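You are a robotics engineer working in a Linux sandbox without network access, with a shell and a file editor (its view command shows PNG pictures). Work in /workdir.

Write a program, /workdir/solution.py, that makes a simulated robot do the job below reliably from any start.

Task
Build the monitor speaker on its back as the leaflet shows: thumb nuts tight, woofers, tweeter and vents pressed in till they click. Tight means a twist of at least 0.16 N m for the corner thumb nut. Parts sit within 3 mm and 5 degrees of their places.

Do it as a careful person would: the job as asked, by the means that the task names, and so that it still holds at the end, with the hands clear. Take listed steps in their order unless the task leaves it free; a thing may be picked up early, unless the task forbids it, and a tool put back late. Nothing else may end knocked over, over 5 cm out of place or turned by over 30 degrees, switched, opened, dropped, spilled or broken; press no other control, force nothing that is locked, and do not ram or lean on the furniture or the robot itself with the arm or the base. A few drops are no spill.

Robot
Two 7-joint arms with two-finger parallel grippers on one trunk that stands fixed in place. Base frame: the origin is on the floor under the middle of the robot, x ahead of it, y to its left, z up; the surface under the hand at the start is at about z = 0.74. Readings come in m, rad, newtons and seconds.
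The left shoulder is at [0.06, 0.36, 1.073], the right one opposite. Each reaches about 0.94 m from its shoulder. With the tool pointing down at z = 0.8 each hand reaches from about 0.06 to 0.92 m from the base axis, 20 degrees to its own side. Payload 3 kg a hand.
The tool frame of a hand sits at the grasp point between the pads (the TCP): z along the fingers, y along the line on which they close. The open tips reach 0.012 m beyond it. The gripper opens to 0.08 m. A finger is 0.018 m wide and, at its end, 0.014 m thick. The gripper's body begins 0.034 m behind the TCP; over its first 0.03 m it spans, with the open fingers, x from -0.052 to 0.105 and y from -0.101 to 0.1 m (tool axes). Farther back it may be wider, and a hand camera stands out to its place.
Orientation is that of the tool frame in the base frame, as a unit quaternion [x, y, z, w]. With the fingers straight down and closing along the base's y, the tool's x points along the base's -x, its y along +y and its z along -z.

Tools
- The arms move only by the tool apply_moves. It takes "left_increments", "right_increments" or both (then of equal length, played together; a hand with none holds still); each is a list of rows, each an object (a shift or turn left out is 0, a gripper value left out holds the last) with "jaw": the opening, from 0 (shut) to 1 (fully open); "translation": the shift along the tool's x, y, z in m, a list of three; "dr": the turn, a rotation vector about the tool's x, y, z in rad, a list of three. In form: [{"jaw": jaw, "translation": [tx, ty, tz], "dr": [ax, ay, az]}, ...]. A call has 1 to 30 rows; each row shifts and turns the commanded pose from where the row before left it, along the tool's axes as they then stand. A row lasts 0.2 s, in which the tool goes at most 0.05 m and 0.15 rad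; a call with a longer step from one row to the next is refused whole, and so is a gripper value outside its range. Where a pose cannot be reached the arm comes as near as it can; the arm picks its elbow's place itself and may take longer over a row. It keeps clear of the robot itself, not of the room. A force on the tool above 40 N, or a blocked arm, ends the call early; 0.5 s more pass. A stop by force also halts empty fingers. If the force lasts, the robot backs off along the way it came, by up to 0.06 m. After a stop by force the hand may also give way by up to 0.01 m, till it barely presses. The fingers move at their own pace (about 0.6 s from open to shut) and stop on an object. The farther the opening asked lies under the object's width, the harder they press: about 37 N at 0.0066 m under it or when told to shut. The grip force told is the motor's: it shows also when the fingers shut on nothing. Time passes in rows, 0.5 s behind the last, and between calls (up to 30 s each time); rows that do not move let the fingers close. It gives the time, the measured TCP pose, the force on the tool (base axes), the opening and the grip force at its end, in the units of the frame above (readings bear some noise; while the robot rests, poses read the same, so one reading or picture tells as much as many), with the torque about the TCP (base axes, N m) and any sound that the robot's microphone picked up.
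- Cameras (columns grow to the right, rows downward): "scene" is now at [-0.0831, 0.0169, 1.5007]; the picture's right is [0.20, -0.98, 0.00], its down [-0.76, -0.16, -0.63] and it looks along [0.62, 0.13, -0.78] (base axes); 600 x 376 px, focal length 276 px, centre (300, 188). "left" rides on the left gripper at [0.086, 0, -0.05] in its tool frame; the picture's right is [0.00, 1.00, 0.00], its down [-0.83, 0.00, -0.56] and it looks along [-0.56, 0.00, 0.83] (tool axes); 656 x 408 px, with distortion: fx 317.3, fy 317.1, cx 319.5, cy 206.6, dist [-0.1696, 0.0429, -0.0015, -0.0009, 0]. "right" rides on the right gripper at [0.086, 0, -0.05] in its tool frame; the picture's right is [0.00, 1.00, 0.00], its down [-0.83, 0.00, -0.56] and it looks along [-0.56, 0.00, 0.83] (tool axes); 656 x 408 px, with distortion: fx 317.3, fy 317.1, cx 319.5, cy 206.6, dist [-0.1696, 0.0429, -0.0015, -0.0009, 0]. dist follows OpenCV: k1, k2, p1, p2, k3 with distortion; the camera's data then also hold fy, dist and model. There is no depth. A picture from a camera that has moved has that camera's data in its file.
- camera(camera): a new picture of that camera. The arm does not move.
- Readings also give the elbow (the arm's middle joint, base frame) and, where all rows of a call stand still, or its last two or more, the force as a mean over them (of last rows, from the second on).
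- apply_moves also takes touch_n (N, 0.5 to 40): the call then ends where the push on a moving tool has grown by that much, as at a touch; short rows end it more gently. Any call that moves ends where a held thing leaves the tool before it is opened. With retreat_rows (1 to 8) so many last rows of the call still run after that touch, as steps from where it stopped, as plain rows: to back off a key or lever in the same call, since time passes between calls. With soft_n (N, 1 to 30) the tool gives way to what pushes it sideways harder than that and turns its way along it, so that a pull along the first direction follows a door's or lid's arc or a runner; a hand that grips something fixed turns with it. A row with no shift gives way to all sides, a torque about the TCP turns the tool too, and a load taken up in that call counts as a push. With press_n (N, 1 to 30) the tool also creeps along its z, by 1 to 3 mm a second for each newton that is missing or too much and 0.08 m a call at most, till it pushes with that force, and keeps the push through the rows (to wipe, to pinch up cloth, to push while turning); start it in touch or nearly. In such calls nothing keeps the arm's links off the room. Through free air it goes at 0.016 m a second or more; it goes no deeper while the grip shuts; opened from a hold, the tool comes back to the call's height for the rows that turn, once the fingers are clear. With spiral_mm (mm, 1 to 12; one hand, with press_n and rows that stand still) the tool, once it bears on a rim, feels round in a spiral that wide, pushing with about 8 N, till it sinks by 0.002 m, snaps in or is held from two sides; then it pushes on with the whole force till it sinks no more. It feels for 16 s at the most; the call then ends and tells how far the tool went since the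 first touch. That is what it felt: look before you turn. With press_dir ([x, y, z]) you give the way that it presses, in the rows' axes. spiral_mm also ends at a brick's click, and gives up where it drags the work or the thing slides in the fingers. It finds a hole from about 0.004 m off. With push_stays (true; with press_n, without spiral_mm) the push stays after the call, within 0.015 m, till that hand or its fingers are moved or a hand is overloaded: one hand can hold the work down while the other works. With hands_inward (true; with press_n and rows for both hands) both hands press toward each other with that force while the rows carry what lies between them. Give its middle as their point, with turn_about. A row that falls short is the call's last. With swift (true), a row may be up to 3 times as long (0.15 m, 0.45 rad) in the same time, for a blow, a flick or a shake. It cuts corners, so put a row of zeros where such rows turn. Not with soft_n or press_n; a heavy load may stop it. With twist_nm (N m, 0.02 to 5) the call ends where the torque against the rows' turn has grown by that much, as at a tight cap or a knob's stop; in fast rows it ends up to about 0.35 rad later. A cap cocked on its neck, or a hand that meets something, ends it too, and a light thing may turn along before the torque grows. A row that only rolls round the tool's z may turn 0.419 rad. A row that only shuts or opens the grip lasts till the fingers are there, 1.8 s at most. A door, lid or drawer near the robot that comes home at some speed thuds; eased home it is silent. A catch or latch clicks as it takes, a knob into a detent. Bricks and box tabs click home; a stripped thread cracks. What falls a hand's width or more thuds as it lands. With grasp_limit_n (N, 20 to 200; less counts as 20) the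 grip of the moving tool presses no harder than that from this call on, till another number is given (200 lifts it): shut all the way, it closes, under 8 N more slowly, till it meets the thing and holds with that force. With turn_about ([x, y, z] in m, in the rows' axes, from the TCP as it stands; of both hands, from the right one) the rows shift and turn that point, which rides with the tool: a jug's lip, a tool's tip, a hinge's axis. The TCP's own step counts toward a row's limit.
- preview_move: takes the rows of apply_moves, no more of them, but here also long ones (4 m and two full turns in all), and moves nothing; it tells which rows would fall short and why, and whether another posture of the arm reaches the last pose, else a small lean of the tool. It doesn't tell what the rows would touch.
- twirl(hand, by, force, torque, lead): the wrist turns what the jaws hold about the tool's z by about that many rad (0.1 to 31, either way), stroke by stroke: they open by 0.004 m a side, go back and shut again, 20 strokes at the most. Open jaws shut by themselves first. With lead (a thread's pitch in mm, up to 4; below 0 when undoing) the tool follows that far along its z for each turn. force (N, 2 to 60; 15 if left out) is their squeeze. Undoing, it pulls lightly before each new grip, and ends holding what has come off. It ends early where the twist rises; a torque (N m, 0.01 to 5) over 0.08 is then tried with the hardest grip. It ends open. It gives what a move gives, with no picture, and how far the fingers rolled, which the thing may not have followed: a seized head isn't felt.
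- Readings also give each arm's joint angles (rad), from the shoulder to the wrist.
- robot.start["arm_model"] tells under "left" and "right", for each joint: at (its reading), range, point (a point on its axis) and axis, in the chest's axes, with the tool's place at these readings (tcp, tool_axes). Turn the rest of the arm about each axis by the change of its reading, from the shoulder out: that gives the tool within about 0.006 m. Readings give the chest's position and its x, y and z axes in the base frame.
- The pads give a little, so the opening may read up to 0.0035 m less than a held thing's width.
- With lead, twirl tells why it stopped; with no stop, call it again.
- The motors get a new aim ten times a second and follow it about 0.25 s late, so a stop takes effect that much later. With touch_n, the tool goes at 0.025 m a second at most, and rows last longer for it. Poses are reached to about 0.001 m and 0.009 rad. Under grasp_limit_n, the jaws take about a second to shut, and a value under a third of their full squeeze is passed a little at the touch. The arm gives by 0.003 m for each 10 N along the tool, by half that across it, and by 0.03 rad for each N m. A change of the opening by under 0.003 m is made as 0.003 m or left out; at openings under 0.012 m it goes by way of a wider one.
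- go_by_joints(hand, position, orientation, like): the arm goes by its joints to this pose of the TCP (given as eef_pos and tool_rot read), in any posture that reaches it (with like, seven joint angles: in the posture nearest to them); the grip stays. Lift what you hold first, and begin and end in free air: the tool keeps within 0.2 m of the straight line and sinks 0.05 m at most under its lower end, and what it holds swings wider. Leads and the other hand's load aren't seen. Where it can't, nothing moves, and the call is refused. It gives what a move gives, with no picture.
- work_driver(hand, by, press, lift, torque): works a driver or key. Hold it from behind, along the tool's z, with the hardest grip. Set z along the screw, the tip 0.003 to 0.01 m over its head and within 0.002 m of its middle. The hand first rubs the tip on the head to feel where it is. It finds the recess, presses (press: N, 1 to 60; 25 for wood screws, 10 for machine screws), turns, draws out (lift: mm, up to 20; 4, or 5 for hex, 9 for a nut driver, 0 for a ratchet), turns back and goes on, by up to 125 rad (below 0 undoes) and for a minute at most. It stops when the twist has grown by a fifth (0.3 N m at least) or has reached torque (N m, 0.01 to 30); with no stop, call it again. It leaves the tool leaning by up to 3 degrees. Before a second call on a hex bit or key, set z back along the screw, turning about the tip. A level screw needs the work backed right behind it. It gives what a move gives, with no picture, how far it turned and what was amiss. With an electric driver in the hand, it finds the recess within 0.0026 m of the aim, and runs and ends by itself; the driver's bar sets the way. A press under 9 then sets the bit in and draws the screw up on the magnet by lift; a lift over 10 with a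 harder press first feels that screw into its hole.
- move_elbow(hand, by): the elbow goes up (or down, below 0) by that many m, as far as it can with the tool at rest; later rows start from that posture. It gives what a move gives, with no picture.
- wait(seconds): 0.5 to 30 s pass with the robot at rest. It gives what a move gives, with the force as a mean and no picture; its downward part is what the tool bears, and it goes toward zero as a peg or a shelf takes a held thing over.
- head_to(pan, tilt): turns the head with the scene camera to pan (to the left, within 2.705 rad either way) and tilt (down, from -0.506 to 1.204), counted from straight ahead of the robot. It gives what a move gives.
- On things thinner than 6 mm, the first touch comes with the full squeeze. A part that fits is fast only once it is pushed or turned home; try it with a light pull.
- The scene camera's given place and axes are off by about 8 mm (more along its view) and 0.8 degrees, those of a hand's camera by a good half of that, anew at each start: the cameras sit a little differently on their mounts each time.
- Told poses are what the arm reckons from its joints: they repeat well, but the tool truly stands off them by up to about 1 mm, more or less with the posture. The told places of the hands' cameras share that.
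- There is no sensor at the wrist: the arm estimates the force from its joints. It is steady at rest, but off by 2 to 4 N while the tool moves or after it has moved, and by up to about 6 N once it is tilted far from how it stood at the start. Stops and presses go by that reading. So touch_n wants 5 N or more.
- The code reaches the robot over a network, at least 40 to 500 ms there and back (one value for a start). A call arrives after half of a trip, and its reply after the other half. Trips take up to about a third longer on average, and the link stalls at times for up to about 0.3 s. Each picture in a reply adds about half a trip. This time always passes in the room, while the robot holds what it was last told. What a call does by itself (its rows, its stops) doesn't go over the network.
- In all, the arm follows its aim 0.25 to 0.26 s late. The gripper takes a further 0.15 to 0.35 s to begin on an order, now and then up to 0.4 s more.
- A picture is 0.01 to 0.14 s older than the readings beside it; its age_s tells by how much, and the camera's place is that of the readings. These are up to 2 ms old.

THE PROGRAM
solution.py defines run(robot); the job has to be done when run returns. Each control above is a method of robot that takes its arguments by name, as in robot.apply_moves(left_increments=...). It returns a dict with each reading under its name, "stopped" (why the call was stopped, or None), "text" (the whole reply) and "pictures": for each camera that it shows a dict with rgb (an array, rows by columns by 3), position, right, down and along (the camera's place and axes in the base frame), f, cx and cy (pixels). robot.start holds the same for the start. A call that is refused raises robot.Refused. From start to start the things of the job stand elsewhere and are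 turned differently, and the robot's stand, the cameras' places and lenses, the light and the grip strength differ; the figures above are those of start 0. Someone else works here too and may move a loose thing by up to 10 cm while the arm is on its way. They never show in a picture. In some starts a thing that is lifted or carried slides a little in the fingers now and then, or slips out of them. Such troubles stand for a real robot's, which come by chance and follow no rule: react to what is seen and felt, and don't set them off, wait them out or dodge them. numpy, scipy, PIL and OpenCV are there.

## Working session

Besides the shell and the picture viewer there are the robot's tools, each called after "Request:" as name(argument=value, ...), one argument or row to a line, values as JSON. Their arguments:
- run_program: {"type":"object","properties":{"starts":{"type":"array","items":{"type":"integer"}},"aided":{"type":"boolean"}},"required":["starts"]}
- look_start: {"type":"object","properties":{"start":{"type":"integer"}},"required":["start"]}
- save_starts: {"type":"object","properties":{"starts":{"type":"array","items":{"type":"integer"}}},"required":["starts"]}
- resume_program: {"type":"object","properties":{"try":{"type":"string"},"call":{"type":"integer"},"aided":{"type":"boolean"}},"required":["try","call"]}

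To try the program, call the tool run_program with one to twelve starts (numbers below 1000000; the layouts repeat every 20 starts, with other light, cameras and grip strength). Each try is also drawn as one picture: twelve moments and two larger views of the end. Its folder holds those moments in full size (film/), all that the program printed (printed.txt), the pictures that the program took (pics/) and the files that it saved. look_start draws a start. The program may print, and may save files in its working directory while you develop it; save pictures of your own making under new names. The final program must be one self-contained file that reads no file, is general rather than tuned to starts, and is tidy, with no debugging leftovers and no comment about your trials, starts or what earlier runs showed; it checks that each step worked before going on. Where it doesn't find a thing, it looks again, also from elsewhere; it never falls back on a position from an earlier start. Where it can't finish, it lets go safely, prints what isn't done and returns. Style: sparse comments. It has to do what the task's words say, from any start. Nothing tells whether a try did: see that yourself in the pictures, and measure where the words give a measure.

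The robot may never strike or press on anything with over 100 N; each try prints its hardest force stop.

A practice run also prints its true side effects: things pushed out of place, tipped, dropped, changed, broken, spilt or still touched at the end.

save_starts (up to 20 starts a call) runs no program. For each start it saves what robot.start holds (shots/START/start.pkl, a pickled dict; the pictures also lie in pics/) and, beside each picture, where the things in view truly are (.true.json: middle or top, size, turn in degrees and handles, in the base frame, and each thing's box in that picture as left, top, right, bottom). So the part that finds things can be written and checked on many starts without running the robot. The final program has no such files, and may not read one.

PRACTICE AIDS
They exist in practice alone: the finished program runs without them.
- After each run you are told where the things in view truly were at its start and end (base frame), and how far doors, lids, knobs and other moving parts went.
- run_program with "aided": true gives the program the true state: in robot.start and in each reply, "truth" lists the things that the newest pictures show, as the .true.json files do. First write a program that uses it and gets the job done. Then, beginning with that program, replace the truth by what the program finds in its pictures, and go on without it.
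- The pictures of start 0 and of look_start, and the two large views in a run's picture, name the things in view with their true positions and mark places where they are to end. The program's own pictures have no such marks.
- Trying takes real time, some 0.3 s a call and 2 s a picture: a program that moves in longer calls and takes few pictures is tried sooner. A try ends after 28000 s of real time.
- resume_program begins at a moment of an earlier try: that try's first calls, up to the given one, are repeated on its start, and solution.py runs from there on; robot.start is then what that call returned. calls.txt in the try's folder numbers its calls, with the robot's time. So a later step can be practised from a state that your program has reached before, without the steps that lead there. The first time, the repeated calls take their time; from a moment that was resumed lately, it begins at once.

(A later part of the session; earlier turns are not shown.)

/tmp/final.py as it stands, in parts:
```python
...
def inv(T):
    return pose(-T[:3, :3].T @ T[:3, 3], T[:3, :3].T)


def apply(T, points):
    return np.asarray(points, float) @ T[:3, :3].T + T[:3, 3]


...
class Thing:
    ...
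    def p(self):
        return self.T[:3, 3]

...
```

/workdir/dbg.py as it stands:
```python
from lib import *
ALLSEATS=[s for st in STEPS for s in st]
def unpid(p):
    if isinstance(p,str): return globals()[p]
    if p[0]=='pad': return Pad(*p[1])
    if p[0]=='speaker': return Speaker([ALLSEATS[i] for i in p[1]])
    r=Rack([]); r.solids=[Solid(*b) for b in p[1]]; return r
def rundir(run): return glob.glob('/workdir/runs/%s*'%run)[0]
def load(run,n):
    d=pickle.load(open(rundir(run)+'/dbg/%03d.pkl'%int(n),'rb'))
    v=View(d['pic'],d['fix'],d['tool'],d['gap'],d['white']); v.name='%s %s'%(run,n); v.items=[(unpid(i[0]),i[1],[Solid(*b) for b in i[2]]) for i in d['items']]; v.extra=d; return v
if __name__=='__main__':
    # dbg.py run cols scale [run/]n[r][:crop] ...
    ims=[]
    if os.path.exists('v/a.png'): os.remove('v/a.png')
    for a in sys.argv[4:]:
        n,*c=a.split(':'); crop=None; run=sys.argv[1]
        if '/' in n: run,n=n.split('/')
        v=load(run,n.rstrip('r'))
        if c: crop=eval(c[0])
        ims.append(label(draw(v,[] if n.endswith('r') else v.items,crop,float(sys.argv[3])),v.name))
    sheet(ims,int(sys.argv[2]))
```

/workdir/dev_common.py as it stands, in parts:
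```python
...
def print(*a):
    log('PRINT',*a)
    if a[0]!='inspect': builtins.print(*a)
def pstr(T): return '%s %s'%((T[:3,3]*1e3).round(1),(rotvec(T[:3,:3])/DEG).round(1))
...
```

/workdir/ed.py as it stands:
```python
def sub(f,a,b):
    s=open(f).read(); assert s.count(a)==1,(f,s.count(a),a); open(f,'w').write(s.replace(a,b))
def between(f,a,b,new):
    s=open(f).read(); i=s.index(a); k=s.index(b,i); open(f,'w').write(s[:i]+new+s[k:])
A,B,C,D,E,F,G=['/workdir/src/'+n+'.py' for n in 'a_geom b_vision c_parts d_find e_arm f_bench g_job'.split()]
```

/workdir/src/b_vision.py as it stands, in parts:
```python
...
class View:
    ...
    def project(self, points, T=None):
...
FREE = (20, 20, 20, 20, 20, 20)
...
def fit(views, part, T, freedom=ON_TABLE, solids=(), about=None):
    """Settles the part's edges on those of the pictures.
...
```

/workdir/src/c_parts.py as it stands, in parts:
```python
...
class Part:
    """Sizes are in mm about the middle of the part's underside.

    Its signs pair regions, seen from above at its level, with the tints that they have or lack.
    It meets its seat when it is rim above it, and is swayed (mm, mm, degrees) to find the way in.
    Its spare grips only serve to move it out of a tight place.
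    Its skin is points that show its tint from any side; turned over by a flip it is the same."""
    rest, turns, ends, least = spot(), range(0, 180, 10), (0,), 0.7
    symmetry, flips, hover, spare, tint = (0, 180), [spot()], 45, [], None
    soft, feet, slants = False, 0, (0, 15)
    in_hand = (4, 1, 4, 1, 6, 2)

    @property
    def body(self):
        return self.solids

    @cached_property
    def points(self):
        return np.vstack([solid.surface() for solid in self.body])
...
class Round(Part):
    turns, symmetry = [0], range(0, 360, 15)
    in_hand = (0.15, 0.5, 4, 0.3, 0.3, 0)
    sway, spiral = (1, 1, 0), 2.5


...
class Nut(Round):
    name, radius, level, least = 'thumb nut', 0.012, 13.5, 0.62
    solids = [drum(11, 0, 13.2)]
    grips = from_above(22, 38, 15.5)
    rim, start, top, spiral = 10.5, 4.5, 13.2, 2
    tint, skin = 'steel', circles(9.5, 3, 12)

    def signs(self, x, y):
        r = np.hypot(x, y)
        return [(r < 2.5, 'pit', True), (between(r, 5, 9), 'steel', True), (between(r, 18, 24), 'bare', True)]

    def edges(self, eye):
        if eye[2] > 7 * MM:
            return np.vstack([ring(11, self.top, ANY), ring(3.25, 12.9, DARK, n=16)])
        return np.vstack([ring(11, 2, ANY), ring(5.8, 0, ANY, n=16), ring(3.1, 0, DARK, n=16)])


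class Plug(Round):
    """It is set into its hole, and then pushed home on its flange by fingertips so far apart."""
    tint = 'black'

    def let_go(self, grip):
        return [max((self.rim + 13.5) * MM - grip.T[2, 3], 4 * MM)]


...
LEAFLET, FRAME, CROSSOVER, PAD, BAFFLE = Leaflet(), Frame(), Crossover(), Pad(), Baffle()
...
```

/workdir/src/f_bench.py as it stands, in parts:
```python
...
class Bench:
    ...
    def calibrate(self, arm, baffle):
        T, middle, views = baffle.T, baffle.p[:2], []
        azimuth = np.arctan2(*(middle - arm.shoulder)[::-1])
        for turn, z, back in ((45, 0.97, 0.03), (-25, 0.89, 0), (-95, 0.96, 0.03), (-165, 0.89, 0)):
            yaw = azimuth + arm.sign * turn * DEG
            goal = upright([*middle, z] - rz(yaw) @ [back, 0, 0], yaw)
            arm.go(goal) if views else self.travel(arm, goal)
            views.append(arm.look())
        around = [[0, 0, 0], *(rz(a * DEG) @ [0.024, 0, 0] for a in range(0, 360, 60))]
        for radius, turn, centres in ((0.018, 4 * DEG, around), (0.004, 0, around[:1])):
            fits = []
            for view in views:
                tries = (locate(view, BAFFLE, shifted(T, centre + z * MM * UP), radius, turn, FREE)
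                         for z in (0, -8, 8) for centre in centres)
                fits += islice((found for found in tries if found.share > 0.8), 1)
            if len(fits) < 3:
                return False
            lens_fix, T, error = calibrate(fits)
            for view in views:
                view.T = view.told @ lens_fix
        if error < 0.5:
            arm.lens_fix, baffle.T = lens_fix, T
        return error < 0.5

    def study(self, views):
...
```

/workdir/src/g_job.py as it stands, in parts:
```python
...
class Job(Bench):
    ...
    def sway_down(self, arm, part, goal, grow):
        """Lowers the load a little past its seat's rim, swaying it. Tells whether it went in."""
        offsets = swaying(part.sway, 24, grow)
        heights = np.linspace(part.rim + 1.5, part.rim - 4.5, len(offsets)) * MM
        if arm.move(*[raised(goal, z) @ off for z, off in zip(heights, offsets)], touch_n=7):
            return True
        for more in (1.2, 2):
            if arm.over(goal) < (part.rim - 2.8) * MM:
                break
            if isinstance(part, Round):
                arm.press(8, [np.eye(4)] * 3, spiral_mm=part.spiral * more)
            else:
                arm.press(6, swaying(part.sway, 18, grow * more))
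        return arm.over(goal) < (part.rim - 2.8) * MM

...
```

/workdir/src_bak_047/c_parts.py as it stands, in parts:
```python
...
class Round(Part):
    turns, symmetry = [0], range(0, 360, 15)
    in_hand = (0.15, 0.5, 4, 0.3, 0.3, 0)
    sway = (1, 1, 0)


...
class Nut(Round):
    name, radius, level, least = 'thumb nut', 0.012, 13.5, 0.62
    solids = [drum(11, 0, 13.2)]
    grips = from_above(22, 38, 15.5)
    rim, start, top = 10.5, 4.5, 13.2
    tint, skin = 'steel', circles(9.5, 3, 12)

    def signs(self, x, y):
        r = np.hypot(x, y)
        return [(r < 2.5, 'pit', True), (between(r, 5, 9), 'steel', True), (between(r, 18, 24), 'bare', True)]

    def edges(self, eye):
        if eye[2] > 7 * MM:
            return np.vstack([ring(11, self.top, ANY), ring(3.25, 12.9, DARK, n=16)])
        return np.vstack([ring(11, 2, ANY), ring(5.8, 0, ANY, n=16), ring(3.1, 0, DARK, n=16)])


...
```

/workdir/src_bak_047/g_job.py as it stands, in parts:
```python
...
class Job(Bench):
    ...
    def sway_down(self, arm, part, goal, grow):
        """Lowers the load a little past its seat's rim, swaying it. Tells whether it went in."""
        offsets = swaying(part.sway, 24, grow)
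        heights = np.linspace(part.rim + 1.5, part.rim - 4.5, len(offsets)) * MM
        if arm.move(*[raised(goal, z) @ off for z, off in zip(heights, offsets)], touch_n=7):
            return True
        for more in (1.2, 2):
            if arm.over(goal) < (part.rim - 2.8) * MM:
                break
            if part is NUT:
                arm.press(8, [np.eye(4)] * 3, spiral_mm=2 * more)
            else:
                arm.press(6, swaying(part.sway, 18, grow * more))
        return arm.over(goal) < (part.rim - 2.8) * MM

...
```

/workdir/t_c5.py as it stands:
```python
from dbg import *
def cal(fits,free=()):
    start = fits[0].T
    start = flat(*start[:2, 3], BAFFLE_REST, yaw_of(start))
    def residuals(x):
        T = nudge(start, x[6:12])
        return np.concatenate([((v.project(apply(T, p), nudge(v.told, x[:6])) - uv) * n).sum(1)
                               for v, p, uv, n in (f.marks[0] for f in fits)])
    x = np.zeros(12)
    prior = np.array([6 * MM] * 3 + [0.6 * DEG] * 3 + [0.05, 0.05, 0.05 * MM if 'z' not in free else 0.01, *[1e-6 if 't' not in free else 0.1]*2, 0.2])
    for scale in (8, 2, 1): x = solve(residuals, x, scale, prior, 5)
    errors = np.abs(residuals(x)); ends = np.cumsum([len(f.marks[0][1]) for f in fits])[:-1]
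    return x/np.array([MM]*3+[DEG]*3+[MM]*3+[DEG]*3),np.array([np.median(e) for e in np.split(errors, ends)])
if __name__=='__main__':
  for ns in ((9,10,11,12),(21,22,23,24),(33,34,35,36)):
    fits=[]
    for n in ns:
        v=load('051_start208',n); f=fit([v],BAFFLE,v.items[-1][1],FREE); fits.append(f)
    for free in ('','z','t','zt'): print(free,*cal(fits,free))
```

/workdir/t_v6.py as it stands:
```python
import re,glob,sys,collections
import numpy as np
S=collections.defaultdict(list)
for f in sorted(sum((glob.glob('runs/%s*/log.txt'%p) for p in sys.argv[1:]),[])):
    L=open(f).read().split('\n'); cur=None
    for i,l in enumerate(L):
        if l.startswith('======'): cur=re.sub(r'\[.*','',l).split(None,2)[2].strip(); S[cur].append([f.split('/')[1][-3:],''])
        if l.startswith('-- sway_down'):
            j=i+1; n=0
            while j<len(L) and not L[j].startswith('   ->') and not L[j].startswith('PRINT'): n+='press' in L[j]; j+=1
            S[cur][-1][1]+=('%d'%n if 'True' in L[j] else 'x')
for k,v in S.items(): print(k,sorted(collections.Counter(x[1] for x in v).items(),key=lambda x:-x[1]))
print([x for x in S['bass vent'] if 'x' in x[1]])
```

```bash
cd /workdir && grep "^  #" runs/051_start208/log.txt | sed -n 1,40p; cat > t_c7.py <<'E'
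from t_c5 import *
for r,ns in (('051_start208',(9,10,11,12,21,22,23,24,33,34,35,36)),('042_start145',(9,10,11,12)),('051_start209',(9,10,11,12))):
    for n in ns:
        v=load(r,n); p=v.extra['pic']; f=fit([v],BAFFLE,v.items[-1][1],FREE)
        _,P,uv,nn=f.marks[0]; e=((v.project(apply(f.T,P))-uv)*nn).sum(1)
        print(r,n,p.get('age_s'),p['f'],p['cx'],p['cy'],pstr(inv(v.tool)@v.told) if 0 else (inv(v.tool)@v.told)[:3,3]*1e3,(f.T[:3,3]*1e3).round(1),'%.2f'%np.median(abs(e)))
E
python t_c7.py
```

```text
  #1 4s r x14  [ 298.4 -599.3 1048.9] -0.0 [-0.  2. -1.] g79.9 0N m-0.12 J-0.5,-0.4 
  #2 5s r move_elbow by=0.3 [ 299.8 -599.4 1049.4] -0.1 [-0.  2. -0.] g79.9 0N m-0.13 J-0.2,-0.2 
  #3 7s l x4  [ 429.5  359.9 1029.3] -0.2 [0. 0. 2.] g79.9 0N m0.06 J-0.0,-0.0 
  #5 9s l x5  [ 619.9  359.8 1000.1] -0.1 [-1.  2.  2.] g79.9 0N m0.08 J-0.0,0.0 
  #7 11s l x7  [619.5  90.1 999.7] 0.1 [-1.  2.  1.] g79.9 0N m-0.01 J0.1,0.0 
  #9 14s l x5  [ 430.1   90.2 1029.8] -0.1 [-2.  1.  2.] g79.9 0N m0.07 J0.2,0.2 
  #11 18s l x12  [ 299.6  599.2 1050.3] 0.0 [-0. -0.  1.] g79.9 0N m0.05 J-0.5,-0.4 
  #12 19s l move_elbow by=0.3 [ 300.4  599.4 1050.2] 0.0 [-1. -0.  2.] g79.9 0N m0.04 J-0.3,-0.2 
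  #13 22s r x7  [ 430.  -360.7 1030.1] -0.1 [1. 1. 0.] g79.9 0N m-0.08 J0.2,0.1 
  #15 25s r x5  [ 619.5 -360.4 1000. ] -0.1 [-0.  0. -1.] g79.9 0N m-0.10 J0.2,-0.1 
  #17 28s r x7  [620.6 -90.  999.3] -0.2 [ 2.  2. -1.] g79.9 0N m0.07 J0.4,-0.1 
  #19 30s r x5  [ 430.   -90.2 1030.1] -0.2 [-1.  2. -0.] g79.9 0N m-0.12 J0.5,0.2 
  #20 32s r move_elbow by=0.3 [ 430.4  -90.1 1029.9] -0.2 [-1.  2. -0.] g79.9 0N m-0.14 J0.5,0.2 
  #22 35s r x6  [332.3 106.1 970.1] 12.3 [2. 0. 1.] g79.9 0N m0.01 J0.7,-0.1 
  #23 36s r move_elbow by=0.3 [332.9 105.8 969.9] 12.3 [ 2. -0.  1.] g79.9 0N m0.00 J0.7,-0.1 
  #25 39s r x9  [363.  112.8 889.6] 82.5 [-1. -0.  1.] g79.9 0N m-0.05 J0.8,-0.5 
  #27 42s r x9  [388.6  99.  959.8] 152.5 [ 0.  1. -2.] g79.9 0N m-0.23 J1.2,-0.5 
  #29 45s r x9  [361.7 113.4 889.9] -137.4 [-0.  0. -1.] g79.9 0N m0.01 J1.2,-0.9 
  #31 48s r x1  [362.5 112.2 929.8] -137.5 [-2. -1.  0.] g79.9 0N m-0.03 J1.3,-0.8 
  #32 50s r move_elbow by=0.3 [362.6 112.6 930.2] -137.5 [0. 3. 2.] g79.9 0N m-0.07 J0.2,-0.1 
  #33 57s r x28  [ 300.  -600.4 1049.2] -0.1 [-0.  3. -0.] g79.9 0N m-0.01 J-0.2,-0.1 
  #34 59s l x5  [ 378.9  400.4 1030. ] 0.2 [-1.  1.  1.] g79.9 0N m0.06 J0.1,0.0 
  #36 61s l x5  [ 569.3  400.6 1000.4] 0.1 [-1.  0.  2.] g79.9 0N m-0.01 J0.1,-0.0 
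  #38 64s l x6  [569.  130.  999.5] 0.2 [-0.  2.  1.] g79.9 0N m0.22 J0.3,0.0 
  #40 67s l x5  [ 379.5  129.9 1030.2] 0.2 [0. 1. 0.] g79.9 0N m0.12 J0.4,0.3 
  #42 70s l x11  [ 299.6  599.1 1050.7] 0.0 [ 0. -1.  0.] g79.9 0N m0.09 J-0.4,-0.3 
  #43 72s l go_by_joints  [ 300.3  599.9 1050.1] 0.0 [-1. -0.  2.] g79.9 0N m0.12 J0.0,-0.0 
  #44 74s r x7  [ 379.7 -319.  1030.1] 0.2 [0. 1. 0.] g79.9 0N m-0.10 J0.3,0.2 
  #46 76s r x5  [ 570.8 -318.9 1000.2] 0.1 [-1.  0. -0.] g79.9 0N m-0.19 J0.3,-0.0 
  #48 78s r x7  [ 570.4  -48.8 1000.2] 0.1 [ 0. -0.  1.] g79.9 0N m0.02 J0.5,-0.1 
  #49 80s r move_elbow by=0.3 [ 570.1  -49.1 1000. ] 0.1 [ 0. -2.  0.] g79.9 0N m-0.02 J0.5,-0.1 
  #51 82s r x5  [ 379.5  -49.3 1030.1] 0.0 [-0.  1.  2.] g79.9 0N m-0.07 J0.6,0.3 
  #52 83s r move_elbow by=0.3 [ 379.9  -49.4 1029.7] 0.1 [-0.  1.  2.] g79.9 0N m-0.05 J0.6,0.3 
  #54 86s r x4  [332.5 106.7 970.1] 12.4 [0. 2. 2.] g79.9 0N m0.00 J0.8,-0.1 
  #55 87s r move_elbow by=0.3 [332.7 106.5 970.1] 12.4 [-0.  1.  2.] g79.9 0N m0.00 J0.8,-0.1 
  #57 90s r x9  [362.1 112.6 889.6] 82.6 [1. 1. 1.] g79.9 0N m0.09 J0.8,-0.5 
  #59 93s r x9  [389.2  98.6 960.6] 152.6 [-2.  1.  1.] g79.9 0N m-0.08 J1.2,-0.6 
  #61 96s r x9  [362.1 112.9 889.6] -137.4 [-1.  3. -0.] g79.9 0N m0.09 J1.2,-0.9 
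  #63 100s r x1  [361.3 112.4 929.6] -137.7 [0. 0. 1.] g79.9 0N m-0.02 J1.3,-0.8 
  #64 103s r move_elbow by=0.3 [362.  112.8 930.1] -137.7 [-1.  2. -0.] g79.9 0N m0.06 J0.2,-0.0 
051_start208 9 0.049 317.3 319.5 206.6 [ 85.96  -0.39 -50.76] [360.5 119.2 764.1] 0.09
051_start208 10 0.022 317.3 319.5 206.6 [ 86.43  -0.67 -51.17] [360.  118.9 763.6] 0.12
051_start208 11 0.032 317.3 319.5 206.6 [ 86.66   0.34 -51.13] [361.  118.9 763. ] 0.10
051_start208 12 0.048 317.3 319.5 206.6 [ 86.01   1.83 -50.79] [359.8 119.3 762.4] 0.13
051_start208 21 0.033 317.3 319.5 206.6 [ 85.48  -0.34 -50.79] [360.8 119.2 764.2] 0.08
051_start208 22 0.046 317.3 319.5 206.6 [ 86.33  -0.21 -50.65] [359.7 119.1 763.6] 0.14
051_start208 23 0.019 317.3 319.5 206.6 [ 86.63   0.74 -50.66] [360.9 118.8 763. ] 0.08
051_start208 24 0.042 317.3 319.5 206.6 [ 86.15   0.68 -50.76] [359.6 119.6 762.5] 0.12
051_start208 33 0.033 317.3 319.5 206.6 [ 85.74  -0.35 -50.75] [360.5 119.2 764. ] 0.09
051_start208 34 0.033 317.3 319.5 206.6 [ 86.88  -0.08 -50.93] [359.6 118.8 763.7] 0.12
051_start208 35 0.049 317.3 319.5 206.6 [ 86.64   0.67 -50.71] [360.6 118.9 762.9] 0.09
051_start208 36 0.042 317.3 319.5 206.6 [ 86.67   0.96 -51.31] [359.5 119.4 762.6] 0.12
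042_start145 9 0.062 317.3 319.5 206.6 [ 86.69   0.63 -51.11] [506.6 180.3 762.7] 0.09
042_start145 10 0.074 317.3 319.5 206.6 [ 85.37   0.69 -51.5 ] [506.8 181.1 763.2] 0.12
042_start145 11 0.066 317.3 319.5 206.6 [ 85.34   0.23 -51.01] [506.4 180.6 762.7] 0.11
042_start145 12 0.078 317.3 319.5 206.6 [ 86.11  -0.63 -51.14] [506.8 180.9 762.8] 0.11
051_start209 9 0.04 317.3 319.5 206.6 [ 85.43   0.2  -50.82] [442.2 111.8 762.9] 0.08
051_start209 10 0.023 317.3 319.5 206.6 [ 85.99  -0.72 -51.01] [442.3 111.9 763.1] 0.13
051_start209 11 0.049 317.3 319.5 206.6 [ 86.24   0.01 -50.31] [442.1 111.9 762.9] 0.10
051_start209 12 0.032 317.3 319.5 206.6 [ 86.79   0.42 -51.17] [442.3 111.9 763.1] 0.14
```

```bash
cd /workdir && python - <<'E'
from ed import *
sub(F,"""        if error < 0.5:
            arm.lens_fix, baffle.T = lens_fix, T
        return error < 0.5
""","""        if error < 2:
            arm.lens_fix, baffle.T = lens_fix, T
        return error < 2
""")
E
python t_v6.py 051; grep -n -B7 -A2 "40 N\|above 40\|force on the tool" runs/051_start20[35]/log.txt runs/051_start211/log.txt | cut -c1-230 | sed 's/runs.051_start//; s/.log.txt//' | head -70
```

```text
crossover board [('0', 9), ('1', 2)]
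damping pad [('', 22)]
long side board [('0', 21), ('0010', 1)]
short side board [('0', 19), ('0000', 2), ('00', 1)]
front baffle [('0', 11)]
thumb nut [('0', 38), ('1', 6)]
tweeter [('0', 10), ('1', 1)]
bass vent [('0', 11), ('1', 8), ('210', 2), ('21', 1)]
woofer [('0', 22)]
[]
203-957- loc 105 bass vent [0.06 1.16 2.15] [ 1.54 -0.81  0.  ] 0.78 n42
203-958-PRINT inspect bass vent [ 0.  -1.2  2.1 -1.6  0.7  0. ] 2.5 0.78 42
203-959-  #738 1640s l x1 touch=12 [634.4 -35.2 864. ] -95.1 [-3. -2.  2.] g9.1 0N m0.26 J0.3,-0.3 
203-960-  #739 1641s l x1 touch=12 [634.2 -35.6 860.4] -95.1 [-2. -2.  2.] g9.1 0N m0.22 J0.3,-0.3 
203-961-  #740 1642s l x2 touch=7 [634.3 -35.9 854.4] -95.1 [-2. -1. -0.] g9.1 0N m0.18 J0.3,-0.3 stopped in row 2: TOUCH
203-962-  #741 1644s l x8 press=14 [634.7 -36.3 854.1] -95.1 [-5.  3. 15.] g9.1 0N m0.15 J0.3,-0.3 
203-963-  #742 1646s l x8 press=26 [634.9 -35.9 853.2] -95.1 [-9.  6. 27.] g9.7 3N m0.11 J0.3,-0.3 heard: snap
203:964:  #743 1647s l x3  [635.  -36.  853.2] -95.1 [-2. -1.  1.] g9.0 0N m0.10 J0.3,-0.3 stopped in row 2: the force on the tool passed its limit at 40 N (the readings are from after the stop)
203-965-  #744 1649s l x3 touch=9 [634.9 -36.3 883.3] -95.1 [-3.  0. -1.] g9.1 0N m-0.04 J0.3,-0.3 
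203-966-====== 744 bass vent [  0. -36.]
--
205-688-  #496 1217s l x22 grasp=20 [599.5 282.3 850.1] 169.6 [-4. -1.  2.] g21.4 18N m-0.11 J0.8,-0.6 
205-689-  #497 1224s l x22 grasp=20 [599.9 282.2 849.8] 169.8 [-4. -1.  1.] g21.4 18N m0.06 J0.7,-0.6 
205-690-  #498 1230s l x22 grasp=20 [599.5 282.3 850.3] 169.6 [-4. -0.  2.] g21.4 19N m-0.13 J0.8,-0.6 
205-691-  #499 1237s l x22 grasp=20 [599.5 282.3 850.2] 169.8 [-4.  1.  4.] g21.4 18N m0.14 J0.7,-0.6 
205-692-  #500 1244s l x22 grasp=20 [599.5 282.2 850.1] 169.9 [-3. -1.  3.] g21.4 18N m-0.10 J0.7,-0.6 
205-693-  #501 1251s l x22 grasp=20 [599.4 282.4 850.2] 169.6 [-5. -1.  3.] g21.4 18N m-0.09 J0.7,-0.6 
205-694-  #502 1258s l x22 grasp=20 [600.8 282.2 849.5] 170.1 [1. 0. 1.] g21.6 20N m-0.16 J0.7,-0.6 
205:695:  #503 1264s l x22 grasp=20 [599.3 282.5 849.5] -139.6 [-0.  0. -0.] g21.4 18N m-0.17 J0.6,-0.4 stopped in row 20: the force on the tool passed its limit at 40 N (the readings are from after the stop)
205-696-  #504 1271s l x22 grasp=20 [599.1 282.5 849.7] -139.7 [-3.  1.  1.] g21.6 18N m0.02 J0.6,-0.4 
205-697-  #505 1272s l x1  [599.1 282.4 849.8] -139.8 [ 1. -1. -0.] g31.5 0N m0.03 J0.6,-0.4 
--
211-772- held 95 tweeter [-0.1 -0.8 -0.6] [-0.1 -0.1 -0. ] 0.93 n26
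211-773- loc 95 speaker frame [-0.3  -0.16  0.38] [0.   0.   0.01] 0.95 n154
211-774-  #570 1269s l x1 touch=12 [602.   84.7 861.2] -65.1 [-2.  2.  1.] g34.8 28N m-0.06 J0.2,-0.2 
211-775-  #571 1270s l x1  [602.   84.6 860.9] -64.6 [-1.  2.  0.] g34.8 28N m-0.01 J0.2,-0.2 
211-776-  #572 1271s l x1  [601.4  85.5 860.4] -64.6 [-1.  2. -1.] g34.8 28N m0.07 J0.2,-0.2 
211-777--- sway_down left   
211-778-  #573 1274s l x24 touch=7 [600.4  86.1 856.7] -64.6 [-1.  2.  2.] g34.8 28N m0.03 J0.2,-0.2 stopped in row 13: TOUCH
211:779:  #574 1275s l x3 press=8 spira=3 [600.   86.5 845.3] -64.6 [-1.  2. -1.] g34.8 28N m-0.06 J0.2,-0.2 stopped in row 3: the force on the tool passed its limit at 40 N (the readings are from after the s
211-780-   -> True [ 1.2 -1.2 81.6] [  -0.1   -0.2 -149.8]
211-781-  #575 1276s l x1 touch=7 [600.   86.5 846. ] -64.6 [-2.  1. -1.] g34.8 28N m-0.04 J0.2,-0.2 
```

```bash
cd /workdir && cat cl.sh; grep -n "out of reach" runs/051_*/log.txt; n=$(grep -n "out of reach" runs/051_start202/log.txt | cut -d: -f1); sed -n "$((n-42)),$((n+3))p" runs/051_start202/log.txt | cut -c1-200
```

```text
#!/bin/sh
# compact log lines: run from to
sed -n "$2,$3p" runs/$1/log.txt | cut -c1-175 | sed 's/  */ /g; s/ m-*0\.[0-9]* J.*,-*[0-9]\.[0-9]//'
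runs/051_start202/log.txt:755:PRINT bass vent: its seat is out of reach
runs/051_start203/log.txt:863:PRINT bass vent: its seat is out of reach
  #543 1260s l x2 touch=12 [536.6  32.  881.7] -179.4 [ 3. -1.  1.] g23.8 27N m0.04 J-0.1,0.0 
 held 85 bass vent [-0.8 -0.1  0.6] [ 0.1  0.7 -0. ] 0.78 n59
 loc 85 speaker frame [-0.3  -0.31  0.27] [ 0.    0.   -0.04] 0.96 n136
  #545 1261s l x1 touch=12 [537.6  30.8 874. ] -179.4 [ 2. -0. -0.] g23.8 27N m-0.04 J-0.1,0.1 
  #546 1262s l x1  [537.9  31.1 875. ] -179.4 [ 1. -1. -1.] g23.8 27N m-0.21 J-0.1,0.1 
-- sway_down left   
  #547 1264s l x24 touch=7 [538.1  30.9 872.1] -179.4 [-0. -0.  4.] g23.8 27N m-0.05 J-0.1,0.1 stopped in row 9: TOUCH
  #548 1281s l x3 press=8 spira=3 [537.4  31.3 868.9] 179.0 [-1. -0.  8.] g23.8 27N m-0.04 J-0.1,0.0 
  #549 1298s l x3 press=8 spira=5 [540.3  33.5 865.5] -179.7 [ 4. -2.  9.] g23.8 27N m-0.05 J-0.0,0.0 
   -> True [  2.3 -38.4  87. ] [ -0.3  -0.1 -90.3]
  #550 1299s l x4 touch=7 [540.   33.7 865.7] -179.7 [ 1. -2.  2.] g23.8 27N m-0.13 J-0.0,0.0 stopped in row 2: TOUCH
  #551 1302s l x12 press=6 [540.1  34.1 865.7] -179.7 [-1. -5.  6.] g23.8 27N m-0.07 J-0.0,0.0 
  #552 1303s l x4 touch=7 [540.1  35.  865.9] -179.7 [ 1. -1.  2.] g23.8 27N m-0.01 J-0.0,0.0 stopped in row 2: TOUCH
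  #553 1306s l x12 press=6 [540.1  34.9 865.9] -179.7 [-0. -2.  7.] g23.8 27N m-0.01 J-0.0,0.0 
  #554 1307s l x4 touch=7 [539.9  35.3 866. ] -179.7 [ 2. -0.  1.] g23.8 27N m0.06 J-0.0,0.0 stopped in row 2: TOUCH
  #555 1310s l x12 press=6 [540.   35.4 866. ] -179.7 [ 0. -2.  7.] g23.8 27N m0.01 J-0.0,0.0 
  #556 1312s l x2  [539.7  35.7 879.3] -179.7 [-0.  0. -3.] g23.8 27N m-0.21 J-0.0,0.0 
-- approach left 
  #557 1313s l x2  [539.3  36.  928.1] -179.7 [ 2. -0. -2.] g23.8 27N m-0.13 J-0.0,0.0 
  #558 1314s l x1  [538.   31.2 928.3] -179.2 [ 1. -0. -1.] g23.8 27N m-0.07 J-0.0,-0.0 
 held 86 bass vent [ 1.3 -0.1 -6. ] [ -2.1 -12.9   0.2] 0.81 n57
 loc 86 speaker frame [0.11 0.5  0.16] [0.  0.  0.1] 0.97 n174
-- aim_at left   
  #560 1317s l x2 touch=12 [538.   32.3 875. ] -179.0 [ 1. -0. -1.] g23.8 28N m0.08 J-0.1,-0.3 
 held 87 bass vent [ 0.3 -0.3 -0.3] [ 0.  -0.3 -0. ] 0.70 n50
 loc 87 speaker frame [-0.27 -0.34 -0.02] [ 0.    0.   -0.04] 0.96 n117
  #562 1318s l x1 touch=12 [538.1  32.1 866.6] -179.0 [ 1.  1. -1.] g23.8 27N m0.22 J-0.1,-0.3 
  #563 1319s l x1  [538.   32.3 867.6] -179.0 [ 2.  1. -1.] g23.8 27N m0.12 J-0.1,-0.3 
  #564 1320s l x1  [537.8  32.1 868.8] -179.2 [-0.  1. -0.] g23.8 27N m0.01 J-0.1,-0.3 
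  #565 1321s l x1  [537.9  30.8 869. ] -179.2 [-0.  1. -0.] g23.8 27N m0.05 J-0.1,-0.3 
-- sway_down left   
  #566 1323s l x24 touch=7 [537.3  30.9 863.7] -179.2 [2. 2. 2.] g23.8 27N m-0.05 J-0.1,-0.3 stopped in row 10: TOUCH
  #567 1342s l x3 press=8 spira=3 [544.1  39.8 846.8] -177.9 [ 1. -1.  8.] g23.8 27N m0.07 J-0.1,-0.3 
   -> True [  7.4 -42.2  74.8] [ -1.4   1.4 -89. ]
  #568 1343s l x2 touch=7 [543.9  39.9 847. ] -178.2 [ 3. -2.  1.] g23.8 27N m-0.16 J-0.1,-0.3 stopped in row 2: TOUCH
  #569 1346s l x12 press=6 [543.9  39.9 846.9] -178.2 [ 2. -3.  5.] g23.8 27N m-0.11 J-0.1,-0.3 
  #570 1347s l x2 touch=7 [543.9  39.9 847. ] -178.2 [ 3. -3.  0.] g23.8 27N m-0.12 J-0.1,-0.3 stopped in row 2: TOUCH
  #571 1350s l x12 press=6 [543.9  39.9 846.9] -178.2 [-1. -2.  7.] g23.8 27N m-0.11 J-0.1,-0.3 
  #572 1351s l x2 touch=7 [543.9  39.9 847. ] -178.3 [ 0. -1.  2.] g23.8 27N m-0.14 J-0.1,-0.3 stopped in row 2: TOUCH
  #573 1354s l x12 press=6 [544.   39.9 846.9] -178.3 [-0. -2.  6.] g23.8 27N m-0.13 J-0.1,-0.3 
  #574 1355s l x2  [546.   41.2 872.8] -178.2 [ 1. -1. -2.] g23.8 27N m-0.13 J-0.0,-0.3 
-- approach left 
PRINT bass vent: its seat is out of reach
-- set_down left 
  #575 1356s l x2  [545.6  41.  928. ] -178.2 [ 0.  2. -1.] g23.8 27N m-0.07 J-0.0,-0.3 
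  #576 1362s l x22  [660.5 180.8 928.9] -29.6 [ 0.  1. -1.] g23.8 27N m0.08 J-0.4,0.2 
```

```bash
cd /workdir && for r in 202 203 204 205 206 207 209 210 211 212 213; do awk -v r=$r '/^======/{v=($0~/vent/)} v&&/held/{h=$0} v&&/^-- sway_down/{p=1; print r, prev; print "   ",h} p&&/^  #/{print "   ",$0} /^   ->/{if(p)print "   ",$0; p=0} /^  #/{prev=$0}' runs/051_start$r/log.txt; done | cut -c1-130 | sed 's/  */ /g; s/ m-*0\.[0-9]* J.*,-*[0-9]\.[0-9]//; s/stopped in//; s/bass vent//; s/#[0-9]* //' | awk '/^2[01][0-9] /{printf "\n%s %s %s %s %s", $1,$5,$6,$7,$8; next} {printf " |%s",$0}' | sed 's/ touch=7//; s/ x3 press=8//g; s/g2[34]\.[0-9]//g' | grep spira | cut -c1-420
```

```text
202 [537.9 31.1 875. ] | held 85  [-0.8 -0.1 0.6] [ 0.1 0.7 -0. ] 0.78 n59 | 1264s l x24 [538.1 30.9 872.1] -179.4 [-0. -0. 4.]  27N  row 9: TOUCH | 1281s l spira=3 [537.4 31.3 868.9] 179.0 [-1. -0. 8.]  27N  | 1298s l spira=5 [540.3 33.5 865.5] -179.7 [ 4. -2. 9.]  27N  | -> True [ 2.3 -38.4 87. ] [ -0.3 -0.1 -90.3]
202 [537.9 30.8 869. ] | held 87  [ 0.3 -0.3 -0.3] [ 0. -0.3 -0. ] 0.70 n50 | 1323s l x24 [537.3 30.9 863.7] -179.2 [2. 2. 2.]  27N  row 10: TOUCH | 1342s l spira=3 [544.1 39.8 846.8] -177.9 [ 1. -1. 8.]  27N  | -> True [ 7.4 -42.2 74.8] [ -1.4 1.4 -89. ]
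202 touch=12 [471.7 35.4 878.1] | held 96  [-0.7 0.3 -0.1] [ 0.5 0.1 -0. ] 0.65 n49 | 1518s l x24 [472.3 34.8 873.4] 2.7 [3. 0. 2.]  27N  row 19: TOUCH | 1524s l spira=3 [470.8 35.8 845. ] 2.7 [ 3. 0. -0.]  27N  row 3: it sank an | -> True [ 0.4 37.4 65.1] [ 0.1 -0.7 89.9]
203 [634. -37.6 876.2] 85.1 | held 97  [-0.4 -0.3 0.7] [-0.1 0.1 -0. ] 0.62 n46 | 1433s r x24 [634.1 -37.6 874.1] 85.1 [-1. 2. 3.]  37N  row 12: TOUCH | 1450s r spira=3 [631.4 -31.2 871. ] 83.7 [ 0. -2. 10.]  36N  | 1461s r spira=5 [633.4 -29.5 867.1] 85.4 [-0. 2. 3.]  37N  row 3: it sank  | -> True [ 1.3 28.4 87.4] [-0.4 -0.1 90.2]
203 [633.3 -36.4 869.6] 85.1 | held 99  [ 0.5 -0.4 0.4] [ 0. 0.1 -0. ] 0.86 n48 | 1485s r x24 [633.9 -36.5 867.2] 85.0 [-1. -2. 5.]  37N  row 12: TOUCH | 1491s r spira=3 [632.7 -36.2 849.9] 84.7 [ 2. -1. 4.]  37N  row 3: it sank an | -> True [ 0.4 37.2 77.1] [ 1.6 -1.3 89.4]
204 [634.4 66.2 881. ] | held 91  [-0.3 -0.1 -0.4] [-1. 0.1 0. ] 0.68 n50 | 1344s l x24 [634.3 66.6 875.3] -97.7 [ 1. -0. -0.]  41N  row 22: TOUCH | 1350s l spira=3 [633.6 67.1 846.9] -97.8 [ 0. -0. 1.]  41N  row 3: it sank  | -> True [ 0. -36.1 64.3] [ -0.3 1.2 -90.1]
206 [592. 57.2 876.8] 0.1 | held 114  [ 0.4 0.2 -0.1] [ 0.2 -0.1 -0. ] 0.81 n60 | 1460s r x24 [592.8 57.4 873.8] 0.1 [ 0. -3. 4.]  46N  row 11: TOUCH | 1477s r spira=3 [590.9 56. 871.8] -1.1 [ 4. -12. 13.]  45N  | 1494s r spira=5 [595.1 56.5 866.2] 0.2 [ 3. -1. -0.]  45N  | -> True [ -2.1 -38.7 86.1] [ 2.6 1.3 90.1]
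206 [591.2 54.7 873.4] -0.7 | held 116  [-0.1 0.2 0.2] [-0.1 0.1 -0. ] 0.86 n65 | 1517s r x24 [591.7 55.3 871.3] -0.8 [ 3. -4. 3.]  45N  row 9: TOUCH | 1526s r spira=3 [589.9 54.7 846.3] -0.2 [ 0. -0. 0.]  45N  row 3: it sank a | -> True [ 0. -34.5 68.5] [ 0.5 -0.3 90.2]
206 [518.8 53.7 877.2] -178.9 | held 121  [-0.2 -0.3 0.2] [-0. 0. 0.] 0.80 n61 | 1591s l x24 [520.4 54.3 873.7] -178.9 [ 1. -1. 2.]  45N  row 8: TOUCH | 1597s l spira=3 [516.8 55.2 845.9] -179.0 [ 3. -0. 1.]  45N  row 3: it san | -> True [ 1.2 37.9 65.8] [ -0.7 -0.1 -90.1]
210 [641.1 164.9 876. ] | held 96  [ 0.3 -0.1 -0.9] [-0.1 0.1 -0. ] 0.89 n68 | 1351s l x24 [640.8 165.2 872.9] -59.5 [-2. 2. 4.]  39N  row 9: TOUCH | 1358s l spira=3 [640.2 166.1 845.5] -59.5 [-0. -1. 0.]  39N  row 3: it sank | -> True [ 0.2 -34.5 66.5] [-0.4 -0.4 90.1]
210 [605.4 226. 875.4] -59.7 | held 101  [-0.2 0. 0.3] [-0. -0. 0.] 0.79 n60 | 1430s l x24 [605.9 226.5 872.1] -59.7 [-4. 2. 4.]  39N  row 10: TOUCH | 1437s l spira=3 [604.9 227.6 845.4] -59.4 [ 0. -2. 0.]  39N  row 3: it sank  | -> True [ 0.1 37.7 66.9] [-0.1 -0. 90.2]
212 [569.9 38.4 874. ] | held 93  [-0.9 0.5 0.3] [0.6 0.2 0. ] 0.68 n50 | 1324s r x24 [569.7 38.7 870.7] 4.6 [-0. -2. 3.]  41N  row 10: TOUCH | 1330s r spira=3 [567.7 38.6 844.7] 4.6 [ 0. -3. 2.]  41N  row 3: it sank an | -> True [ 0.1 38.4 67.3] [-0. -0.1 89.9]
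213 [610.1 95.1 875.8] -0.2 | held 86  [ 0.6 0.1 -0.7] [-0.4 -0.5 0. ] 0.81 n58 | 1370s l x24 [610.8 95.4 873.7] -0.2 [-2. -1. 2.]  31N  row 11: TOUCH | 1379s l spira=3 [609. 95.6 845.4] 0.3 [-1. -2. 1.]  31N  row 3: it sank an | -> True [ 0.4 -35. 66.1] [-0.5 0.1 90.6]
213 [537. 96.9 877.8] 179.5 | held 91  [ 0.4 -0.1 -0.7] [ 0.1 -0.2 0. ] 0.81 n61 | 1450s r x24 [538.3 96.5 874. ] 179.5 [-0. -1. 3.]  31N  row 13: TOUCH | 1460s r spira=3 [537.7 95.6 845.9] -179.4 [1. 1. 5.]  31N  row 3: it sank an | -> True [-0.7 35.5 65.8] [ 0.2 -0.4 -88.9]
```

```bash
cd /workdir && python - <<'E'
from ed import *
sub(G,"""        for more in (1.2, 2):
            if arm.over""","""        for more in part.widenings:
            if arm.over""")
sub(G,"spiral_mm=part.spiral * more","spiral_mm=2 * more")
sub(C,"    sway, spiral = (1, 1, 0), 2.5\n","    sway = (1, 1, 0)\n")
sub(C,"    rim, start, top, spiral = 10.5, 4.5, 13.2, 2\n","    rim, start, top = 10.5, 4.5, 13.2\n")
sub(C,"    soft, feet, slants = False, 0, (0, 15)\n","    soft, feet, slants, widenings = False, 0, (0, 15), (1.2, 2)\n")
sub(C,"""apart.\"\"\"
    tint = 'black'
""","""apart.\"\"\"
    tint, widenings = 'black', (1.5,)
""")
sub(C,"""    It meets its seat when it is rim above it, and is swayed (mm, mm, degrees) to find the way in.
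""","""    It meets its seat when it is rim above it, and is swayed (mm, mm, degrees), then more widely, to find the way in.
""")
E
for r in runs/051_*; do awk -v r=$r '/^======/{if(n>2)print r,cur,n,s,NR; n=0; cur=$0; s=NR} /^-- sway_down/{n++}' $r/log.txt; done; grep -n "did not get" runs/051*/log.txt
```

```text
runs/051_start202 ====== 518 bass vent [  0. -36.] 3 683 807
runs/051_start203 ====== 604 bass vent [ 0. 36.] 3 791 966
runs/051_start206 ====== 147 long side board [ 0. 49.] 4 208 344
runs/051_start210 ====== 171 short side board [104.   0.] 4 271 394
runs/051_start211 ====== 217 short side board [104.   0.] 4 317 454
runs/051_start206/log.txt:232:PRINT long side board: the left arm did not get where it was sent
```

```bash
cd /workdir && ./cl.sh 051_start206 226 236; echo; ./cl.sh 051_start210 290 394 | grep -v "^-- watch\|loc \| x1 " | cut -c1-120
```

```text
-- watch left 
 loc 37 speaker frame [ 4.16 -0.36 -0.99] [ 0. 0. -1.] 0.55 n331
 held 37 long side board [ 0.4 -0.5 0.1] [ 0.2 0.1 -0.1] 0.54 n127
 -> [109.7 110.23] [ -1.3 46.4 124. ] [ 0.2 -0.5 178.8]
 #164 306s l x1 touch=12 [504.9 57.7 901.6] -86.3 [-1. 3. 1.] g5.3 46N stopped in row 1: TOUCH
 #165 307s l x1 touch=9 [505. 56.6 902.3] -86.7 [1. 0. 1.] g5.3 45N stopped in row 1: TOUCH
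PRINT long side board: the left arm did not get where it was sent
 #166 311s r x16 [ 300.3 -601.4 1043.6] 0.5 [ 2. -0. 1.] g79.7 0N 
 #167 312s r x1 touch=9 [ 300.7 -599.6 1050.3] 0.0 [ 0. -2. 2.] g79.7 0N 
 #168 313s r move_elbow by=0.3 [ 300.8 -599.4 1050.3] 0.0 [1. 0. 0.] g79.7 0N 
 #169 314s l x1 [505.2 56.9 929.7] -86.6 [ 1. -2. 0.] g5.3 46N 

 held 43 short side board [-2.1 0.3 -1.4] [-0.1 0.1 0.1] 0.60 n78
 -> [113.82 113.87] [104.6 -1.5 127.8] [ 0. -0.1 -90.2]
 held 45 short side board [-0.8 -0.1 1.2] [-0. 0.7 -0.1] 0.65 n81
 -> [77.21 76.12] [104.3 -0.2 90.7] [ 0.7 0.4 -90.1]
-- sway_down left 
 #196 364s l x24 touch=7 [715.4 239.7 883.1] -63.0 [ 1. -1. 1.] g5.3 40N 
 -> True [103.4 -1.1 79.1] [ -0.1 -0.2 -90.2]
 held 46 short side board [-0.2 -0.2 -1.9] [-0. -1.4 -0.1] 0.64 n74
 -> [65.92 68.28] [103.3 -2.8 81.1] [ -1.2 -1.3 -90.1]
 #198 366s l x2 [715.5 239.8 900. ] -62.9 [-2. -0. 0.] g5.3 39N 
 held 47 short side board [-0.2 -0.1 0.2] [ 0. 0.5 -0.1] 0.63 n79
 -> [82.95 84.51] [103.1 -2.3 97.7] [ -0.9 -0.7 -89.9]
 held 49 short side board [ 0.4 -0.1 -0.3] [ 0. 0.1 -0.1] 0.58 n73
 -> [77.85 77.91] [103.7 -0.3 91.9] [ 0.1 -0.1 -89.9]
-- sway_down left 
 #205 376s l x24 touch=7 [715.9 240.3 880.4] -63.3 [ 3. -2. 2.] g5.3 39N 
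 -> True [103.6 -1.1 78.2] [ -0.2 -0.3 -90.3]
 held 50 short side board [-0.6 -0.1 0.1] [-0. -0.4 -0.1] 0.63 n71
 -> [63.56 64.66] [103.4 -2.2 78.1] [ -0.5 -0.6 -90.2]
 #208 381s l x14 touch=8 [716.1 240.6 819.2] -63.3 [ 1. -3. 2.] g5.3 39N stopped in row 14: TOUCH
 #209 382s l x2 touch=8 [716.3 240.7 819. ] -62.9 [ 2. -4. 10.] g5.3 39N 
 #210 385s l x12 press=6 [715.9 241.5 819.2] -62.8 [ 3. -3. 5.] g5.3 39N 
 #212 389s l x12 press=6 [715.8 241.7 819.2] -62.8 [ 2. -3. 6.] g5.3 39N 
 #214 393s l x12 press=6 [715.8 241.9 819.1] -62.9 [ 0. -2. 7.] g5.3 39N 
 #215 395s l x6 [714.8 243. 894.2] -62.9 [-1. 1. 0.] g5.3 39N 
 held 51 short side board [-3. 0. -0.2] [0. 0.4 0. ] 0.64 n82
 -> [78.57 77.44] [103.2 -0.7 92. ] [ 0.2 0.9 -89.8]
 held 53 short side board [ 2.5 -0.2 0.6] [ 0. 0.1 -0.1] 0.63 n79
 -> [76.14 75.73] [104. -0.7 89.9] [ 0.2 0.2 -90.8]
-- sway_down left 
 #223 406s l x24 touch=7 [714.1 245.7 880.3] -62.1 [ 1. -2. 1.] g5.3 38N 
 -> True [104.3 0. 77.6] [ 0.1 0.1 -90. ]
 held 54 short side board [-0.4 -0. -0. ] [-0. -0.9 -0. ] 0.66 n73
 -> [63.16 64.29] [104.3 -1.3 77.7] [ -0.6 -0.6 -89.9]
 #226 411s l x13 touch=8 [714.1 245.8 818.9] -61.8 [ 0. -1. 0.] g5.3 39N stopped in row 13: TOUCH
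 #228 414s l x12 press=6 [714. 245.8 818.8] -62.1 [ 1. -3. 5.] g5.3 39N 
 #230 419s l x12 press=6 [713.9 246.1 818.8] -62.1 [ 1. -2. 6.] g5.3 39N 
 #232 423s l x12 press=6 [713.9 246.1 818.8] -62.1 [ 2. -2. 6.] g5.3 39N 
 #233 425s l x6 [712.7 246.4 895.9] -62.8 [0. 0. 1.] g5.3 39N 
 held 55 short side board [-2.4 0.1 -0.2] [0. 0.2 0.1] 0.72 n91
 -> [79.71 79.01] [103.4 -1.1 93.4] [ 0.4 0.3 -90.7]
 held 57 short side board [ 3.9 -0.1 -1.1] [ 0. 0.2 -0. ] 0.60 n78
 -> [77.15 76.89] [101.9 -0.6 91. ] [ -0.3 0.6 -92.4]
-- sway_down left 
 #240 436s l x24 touch=7 [712.5 249.3 880.6] -59.7 [ 1. -0. 1.] g5.3 39N 
 -> True [103.1 -0.4 77.8] [ -0.3 0.1 -90. ]
 held 58 short side board [-2.3 0.1 0.5] [-0. -0.6 -0. ] 0.61 n69
 -> [62.78 63.87] [103.1 -3.3 77.3] [ -0.7 -0.4 -90. ]
 #243 441s l x13 touch=8 [711.8 250.9 819.1] -59.7 [ 0. -0. 1.] g5.3 39N stopped in row 13: TOUCH
 #246 445s l x4 [710.6 252.1 874.7] -59.7 [-1. 0. -1.] g16.3 0N 
====== 246 short side board [-104. 0.]
```

```bash
cd /workdir && ./cl.sh 051_start211 330 454 | grep -v "^-- watch\|loc \| x1 \|held" | cut -c1-110 | head -40;  ./cl.sh 051_start206 208 226
```

```text
-- approach left 
 #229 411s l x2 [539.9 360. 929.3] -99.7 [-0. 0. -1.] g5.5 28N 
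 #230 412s l x6 [499.3 98.8 930. ] -96.3 [ 2. 1. -1.] g5.5 28N 
 #232 418s r x20 [635.6 -45.1 969.3] 133.5 [-1. -1. -2.] g80.0 0N 
 -> [113.09 113.34] [104. 2. 127.2] [ 0.1 -0.1 90.2]
 -> [78.08 77.72] [105. 0.2 91.9] [-0.3 0.1 90.3]
-- sway_down left 
 #241 429s l x24 touch=7 [499.2 100.8 880.8] -96.6 [0. 0. 1.] g5.5 28N 
 -> True [104.7 -0. 78. ] [-0.1 -0. 90. ]
 -> [63.31 65.26] [104.6 0.8 78.3] [ 1. -1. 90.1]
 #244 434s l x14 touch=8 [499.5 100. 819. ] -96.6 [1. 1. 1.] g5.5 28N stopped in row 14: TOUCH
 #246 438s l x12 press=6 [499.7 100.1 818.7] -96.7 [-0. -1. 5.] g5.5 28N 
 #248 442s l x12 press=6 [499.7 100.1 818.6] -96.6 [-1. 1. 8.] g5.5 27N 
 #250 446s l x12 press=6 [499.7 100.1 818.6] -96.6 [-0. 1. 6.] g5.5 28N 
 #251 448s l x6 [498.7 100.2 895.9] -96.6 [ 2. -0. -1.] g5.5 28N 
 -> [78.89 78.93] [105.3 -0.3 92.9] [ 0. -0. 90.2]
 -> [77.31 76.99] [104.4 -0.4 91.1] [-0.2 0.1 90.4]
-- sway_down left 
 #260 458s l x24 touch=7 [499. 99.2 881. ] -97.2 [ 0. 2. -1.] g5.5 28N 
 -> True [104.9 -0.2 77.9] [-0.2 0.1 89.8]
 -> [64.11 65.26] [104.8 1.2 78.7] [ 0.6 -0.5 89.8]
 #263 462s l x14 touch=8 [499.3 99. 818.9] -97.1 [-1. 2. -0.] g5.5 28N stopped in row 14: TOUCH
 #265 466s l x12 press=6 [499.4 99. 818.6] -97.0 [-2. 1. 6.] g5.5 28N 
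 #267 470s l x12 press=6 [499. 99. 818.6] -97.0 [0. 3. 6.] g5.5 28N 
 #269 474s l x12 press=6 [498.8 99. 818.5] -96.9 [2. 3. 6.] g5.5 28N 
 #270 476s l x6 [497.5 98.2 895.6] -97.0 [ 0. -0. -0.] g5.5 28N 
 -> [77.96 78.61] [106.4 1.8 92.3] [ 0.2 -0.4 90.1]
 -> [76.45 75.96] [104.6 -0.4 90.2] [-0.3 0.2 90.1]
-- sway_down left 
 #280 487s l x24 touch=7 [500.5 99.6 881.4] -97.2 [-3. -0. -0.] g5.5 28N 
 -> True [104.7 -0.4 78.1] [-0.4 -0.2 89.9]
 -> [64.47 65.64] [104.5 0.3 79.1] [ 0.4 -0.8 90. ]
 #283 492s l x14 touch=8 [499.6 99.5 819.3] -97.1 [-5. 1. 2.] g5.5 28N stopped in row 14: TOUCH
 #284 493s l x2 touch=8 [499.6 99.6 819.2] -97.2 [-5. 1. 2.] g5.5 28N stopped in row 2: TOUCH
 #285 496s l x12 press=6 [499.8 99.6 818.9] -97.1 [-7. 2. 7.] g5.5 29N 
 #287 500s l x12 press=6 [499.8 99.7 818.6] -97.2 [-3. -0. 5.] g5.5 28N 
 #289 504s l x12 press=6 [499.7 100.1 818.5] -97.4 [-3. 1. 8.] g5.5 28N 
 #290 505s l x6 [499.1 100.6 895. ] -97.3 [-0. 0. -0.] g5.5 28N 
 -> [78.12 77.72] [105.9 -1.9 91.9] [-0.2 0.2 89.9]
 -> [77.5 76.71] [104.1 -0.2 91.1] [-0.6 0.2 90.2]
====== 147 long side board [ 0. 49.]
-- pick left long side board 
 #148 281s r x16 [ 301.1 -600.8 1045.2] 0.7 [ 1. -1. 1.] g79.7 0N 
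 #149 282s l x2 [604.5 61.2 929.6] -88.1 [ 0. 1. -0.] g16.3 0N 
 #150 284s l x7 [652.4 336. 929.3] -77.9 [ 2. -0. 1.] g24.2 0N 
 #151 285s l x1 touch=12 [652.2 335.9 927. ] -77.9 [ 2. -0. 0.] g24.2 0N 
 loc 35 board rack [-0.05 -1.43 0. ] [0. 0. 0.51] 0.77 n388
 #153 290s l x3 touch=12 [652.2 334.8 832.7] -77.4 [ 2. -1. -1.] g24.2 0N 
 #154 291s l x1 [653.6 333.6 832.7] -77.4 [0. 0. 0.] g24.2 0N 
 #155 292s l x5 touch=8 [653.4 333.7 812.6] -77.4 [ 2. -2. -0.] g24.2 0N 
 #156 293s l x1 grasp=200 [653.5 333.8 812.3] -77.7 [ 3. -2. 0.] g5.3 45N 
 #157 294s l x3 [653. 334. 842.1] -77.3 [-0. 0. 1.] g5.3 45N 
-- approach left 
 #158 296s l x2 [652.9 334.3 929.7] -77.3 [-0. -0. -1.] g5.3 45N 
 #159 298s l x8 [506.3 54.9 930.2] -88.1 [ 2. -1. -2.] g5.3 45N 
 loc 36 speaker frame [-2.97 2.49 1.35] [0. 0. 1.54] 0.65 n131
 #161 302s r x16 [333.5 -54.5 967.1] 33.7 [-0. -3. 2.] g79.7 0N 
 #162 303s r move_elbow by=0.3 [333.7 -54.2 966.9] 33.8 [ 2. -3. 0.] g79.7 0N 
-- watch left 
```

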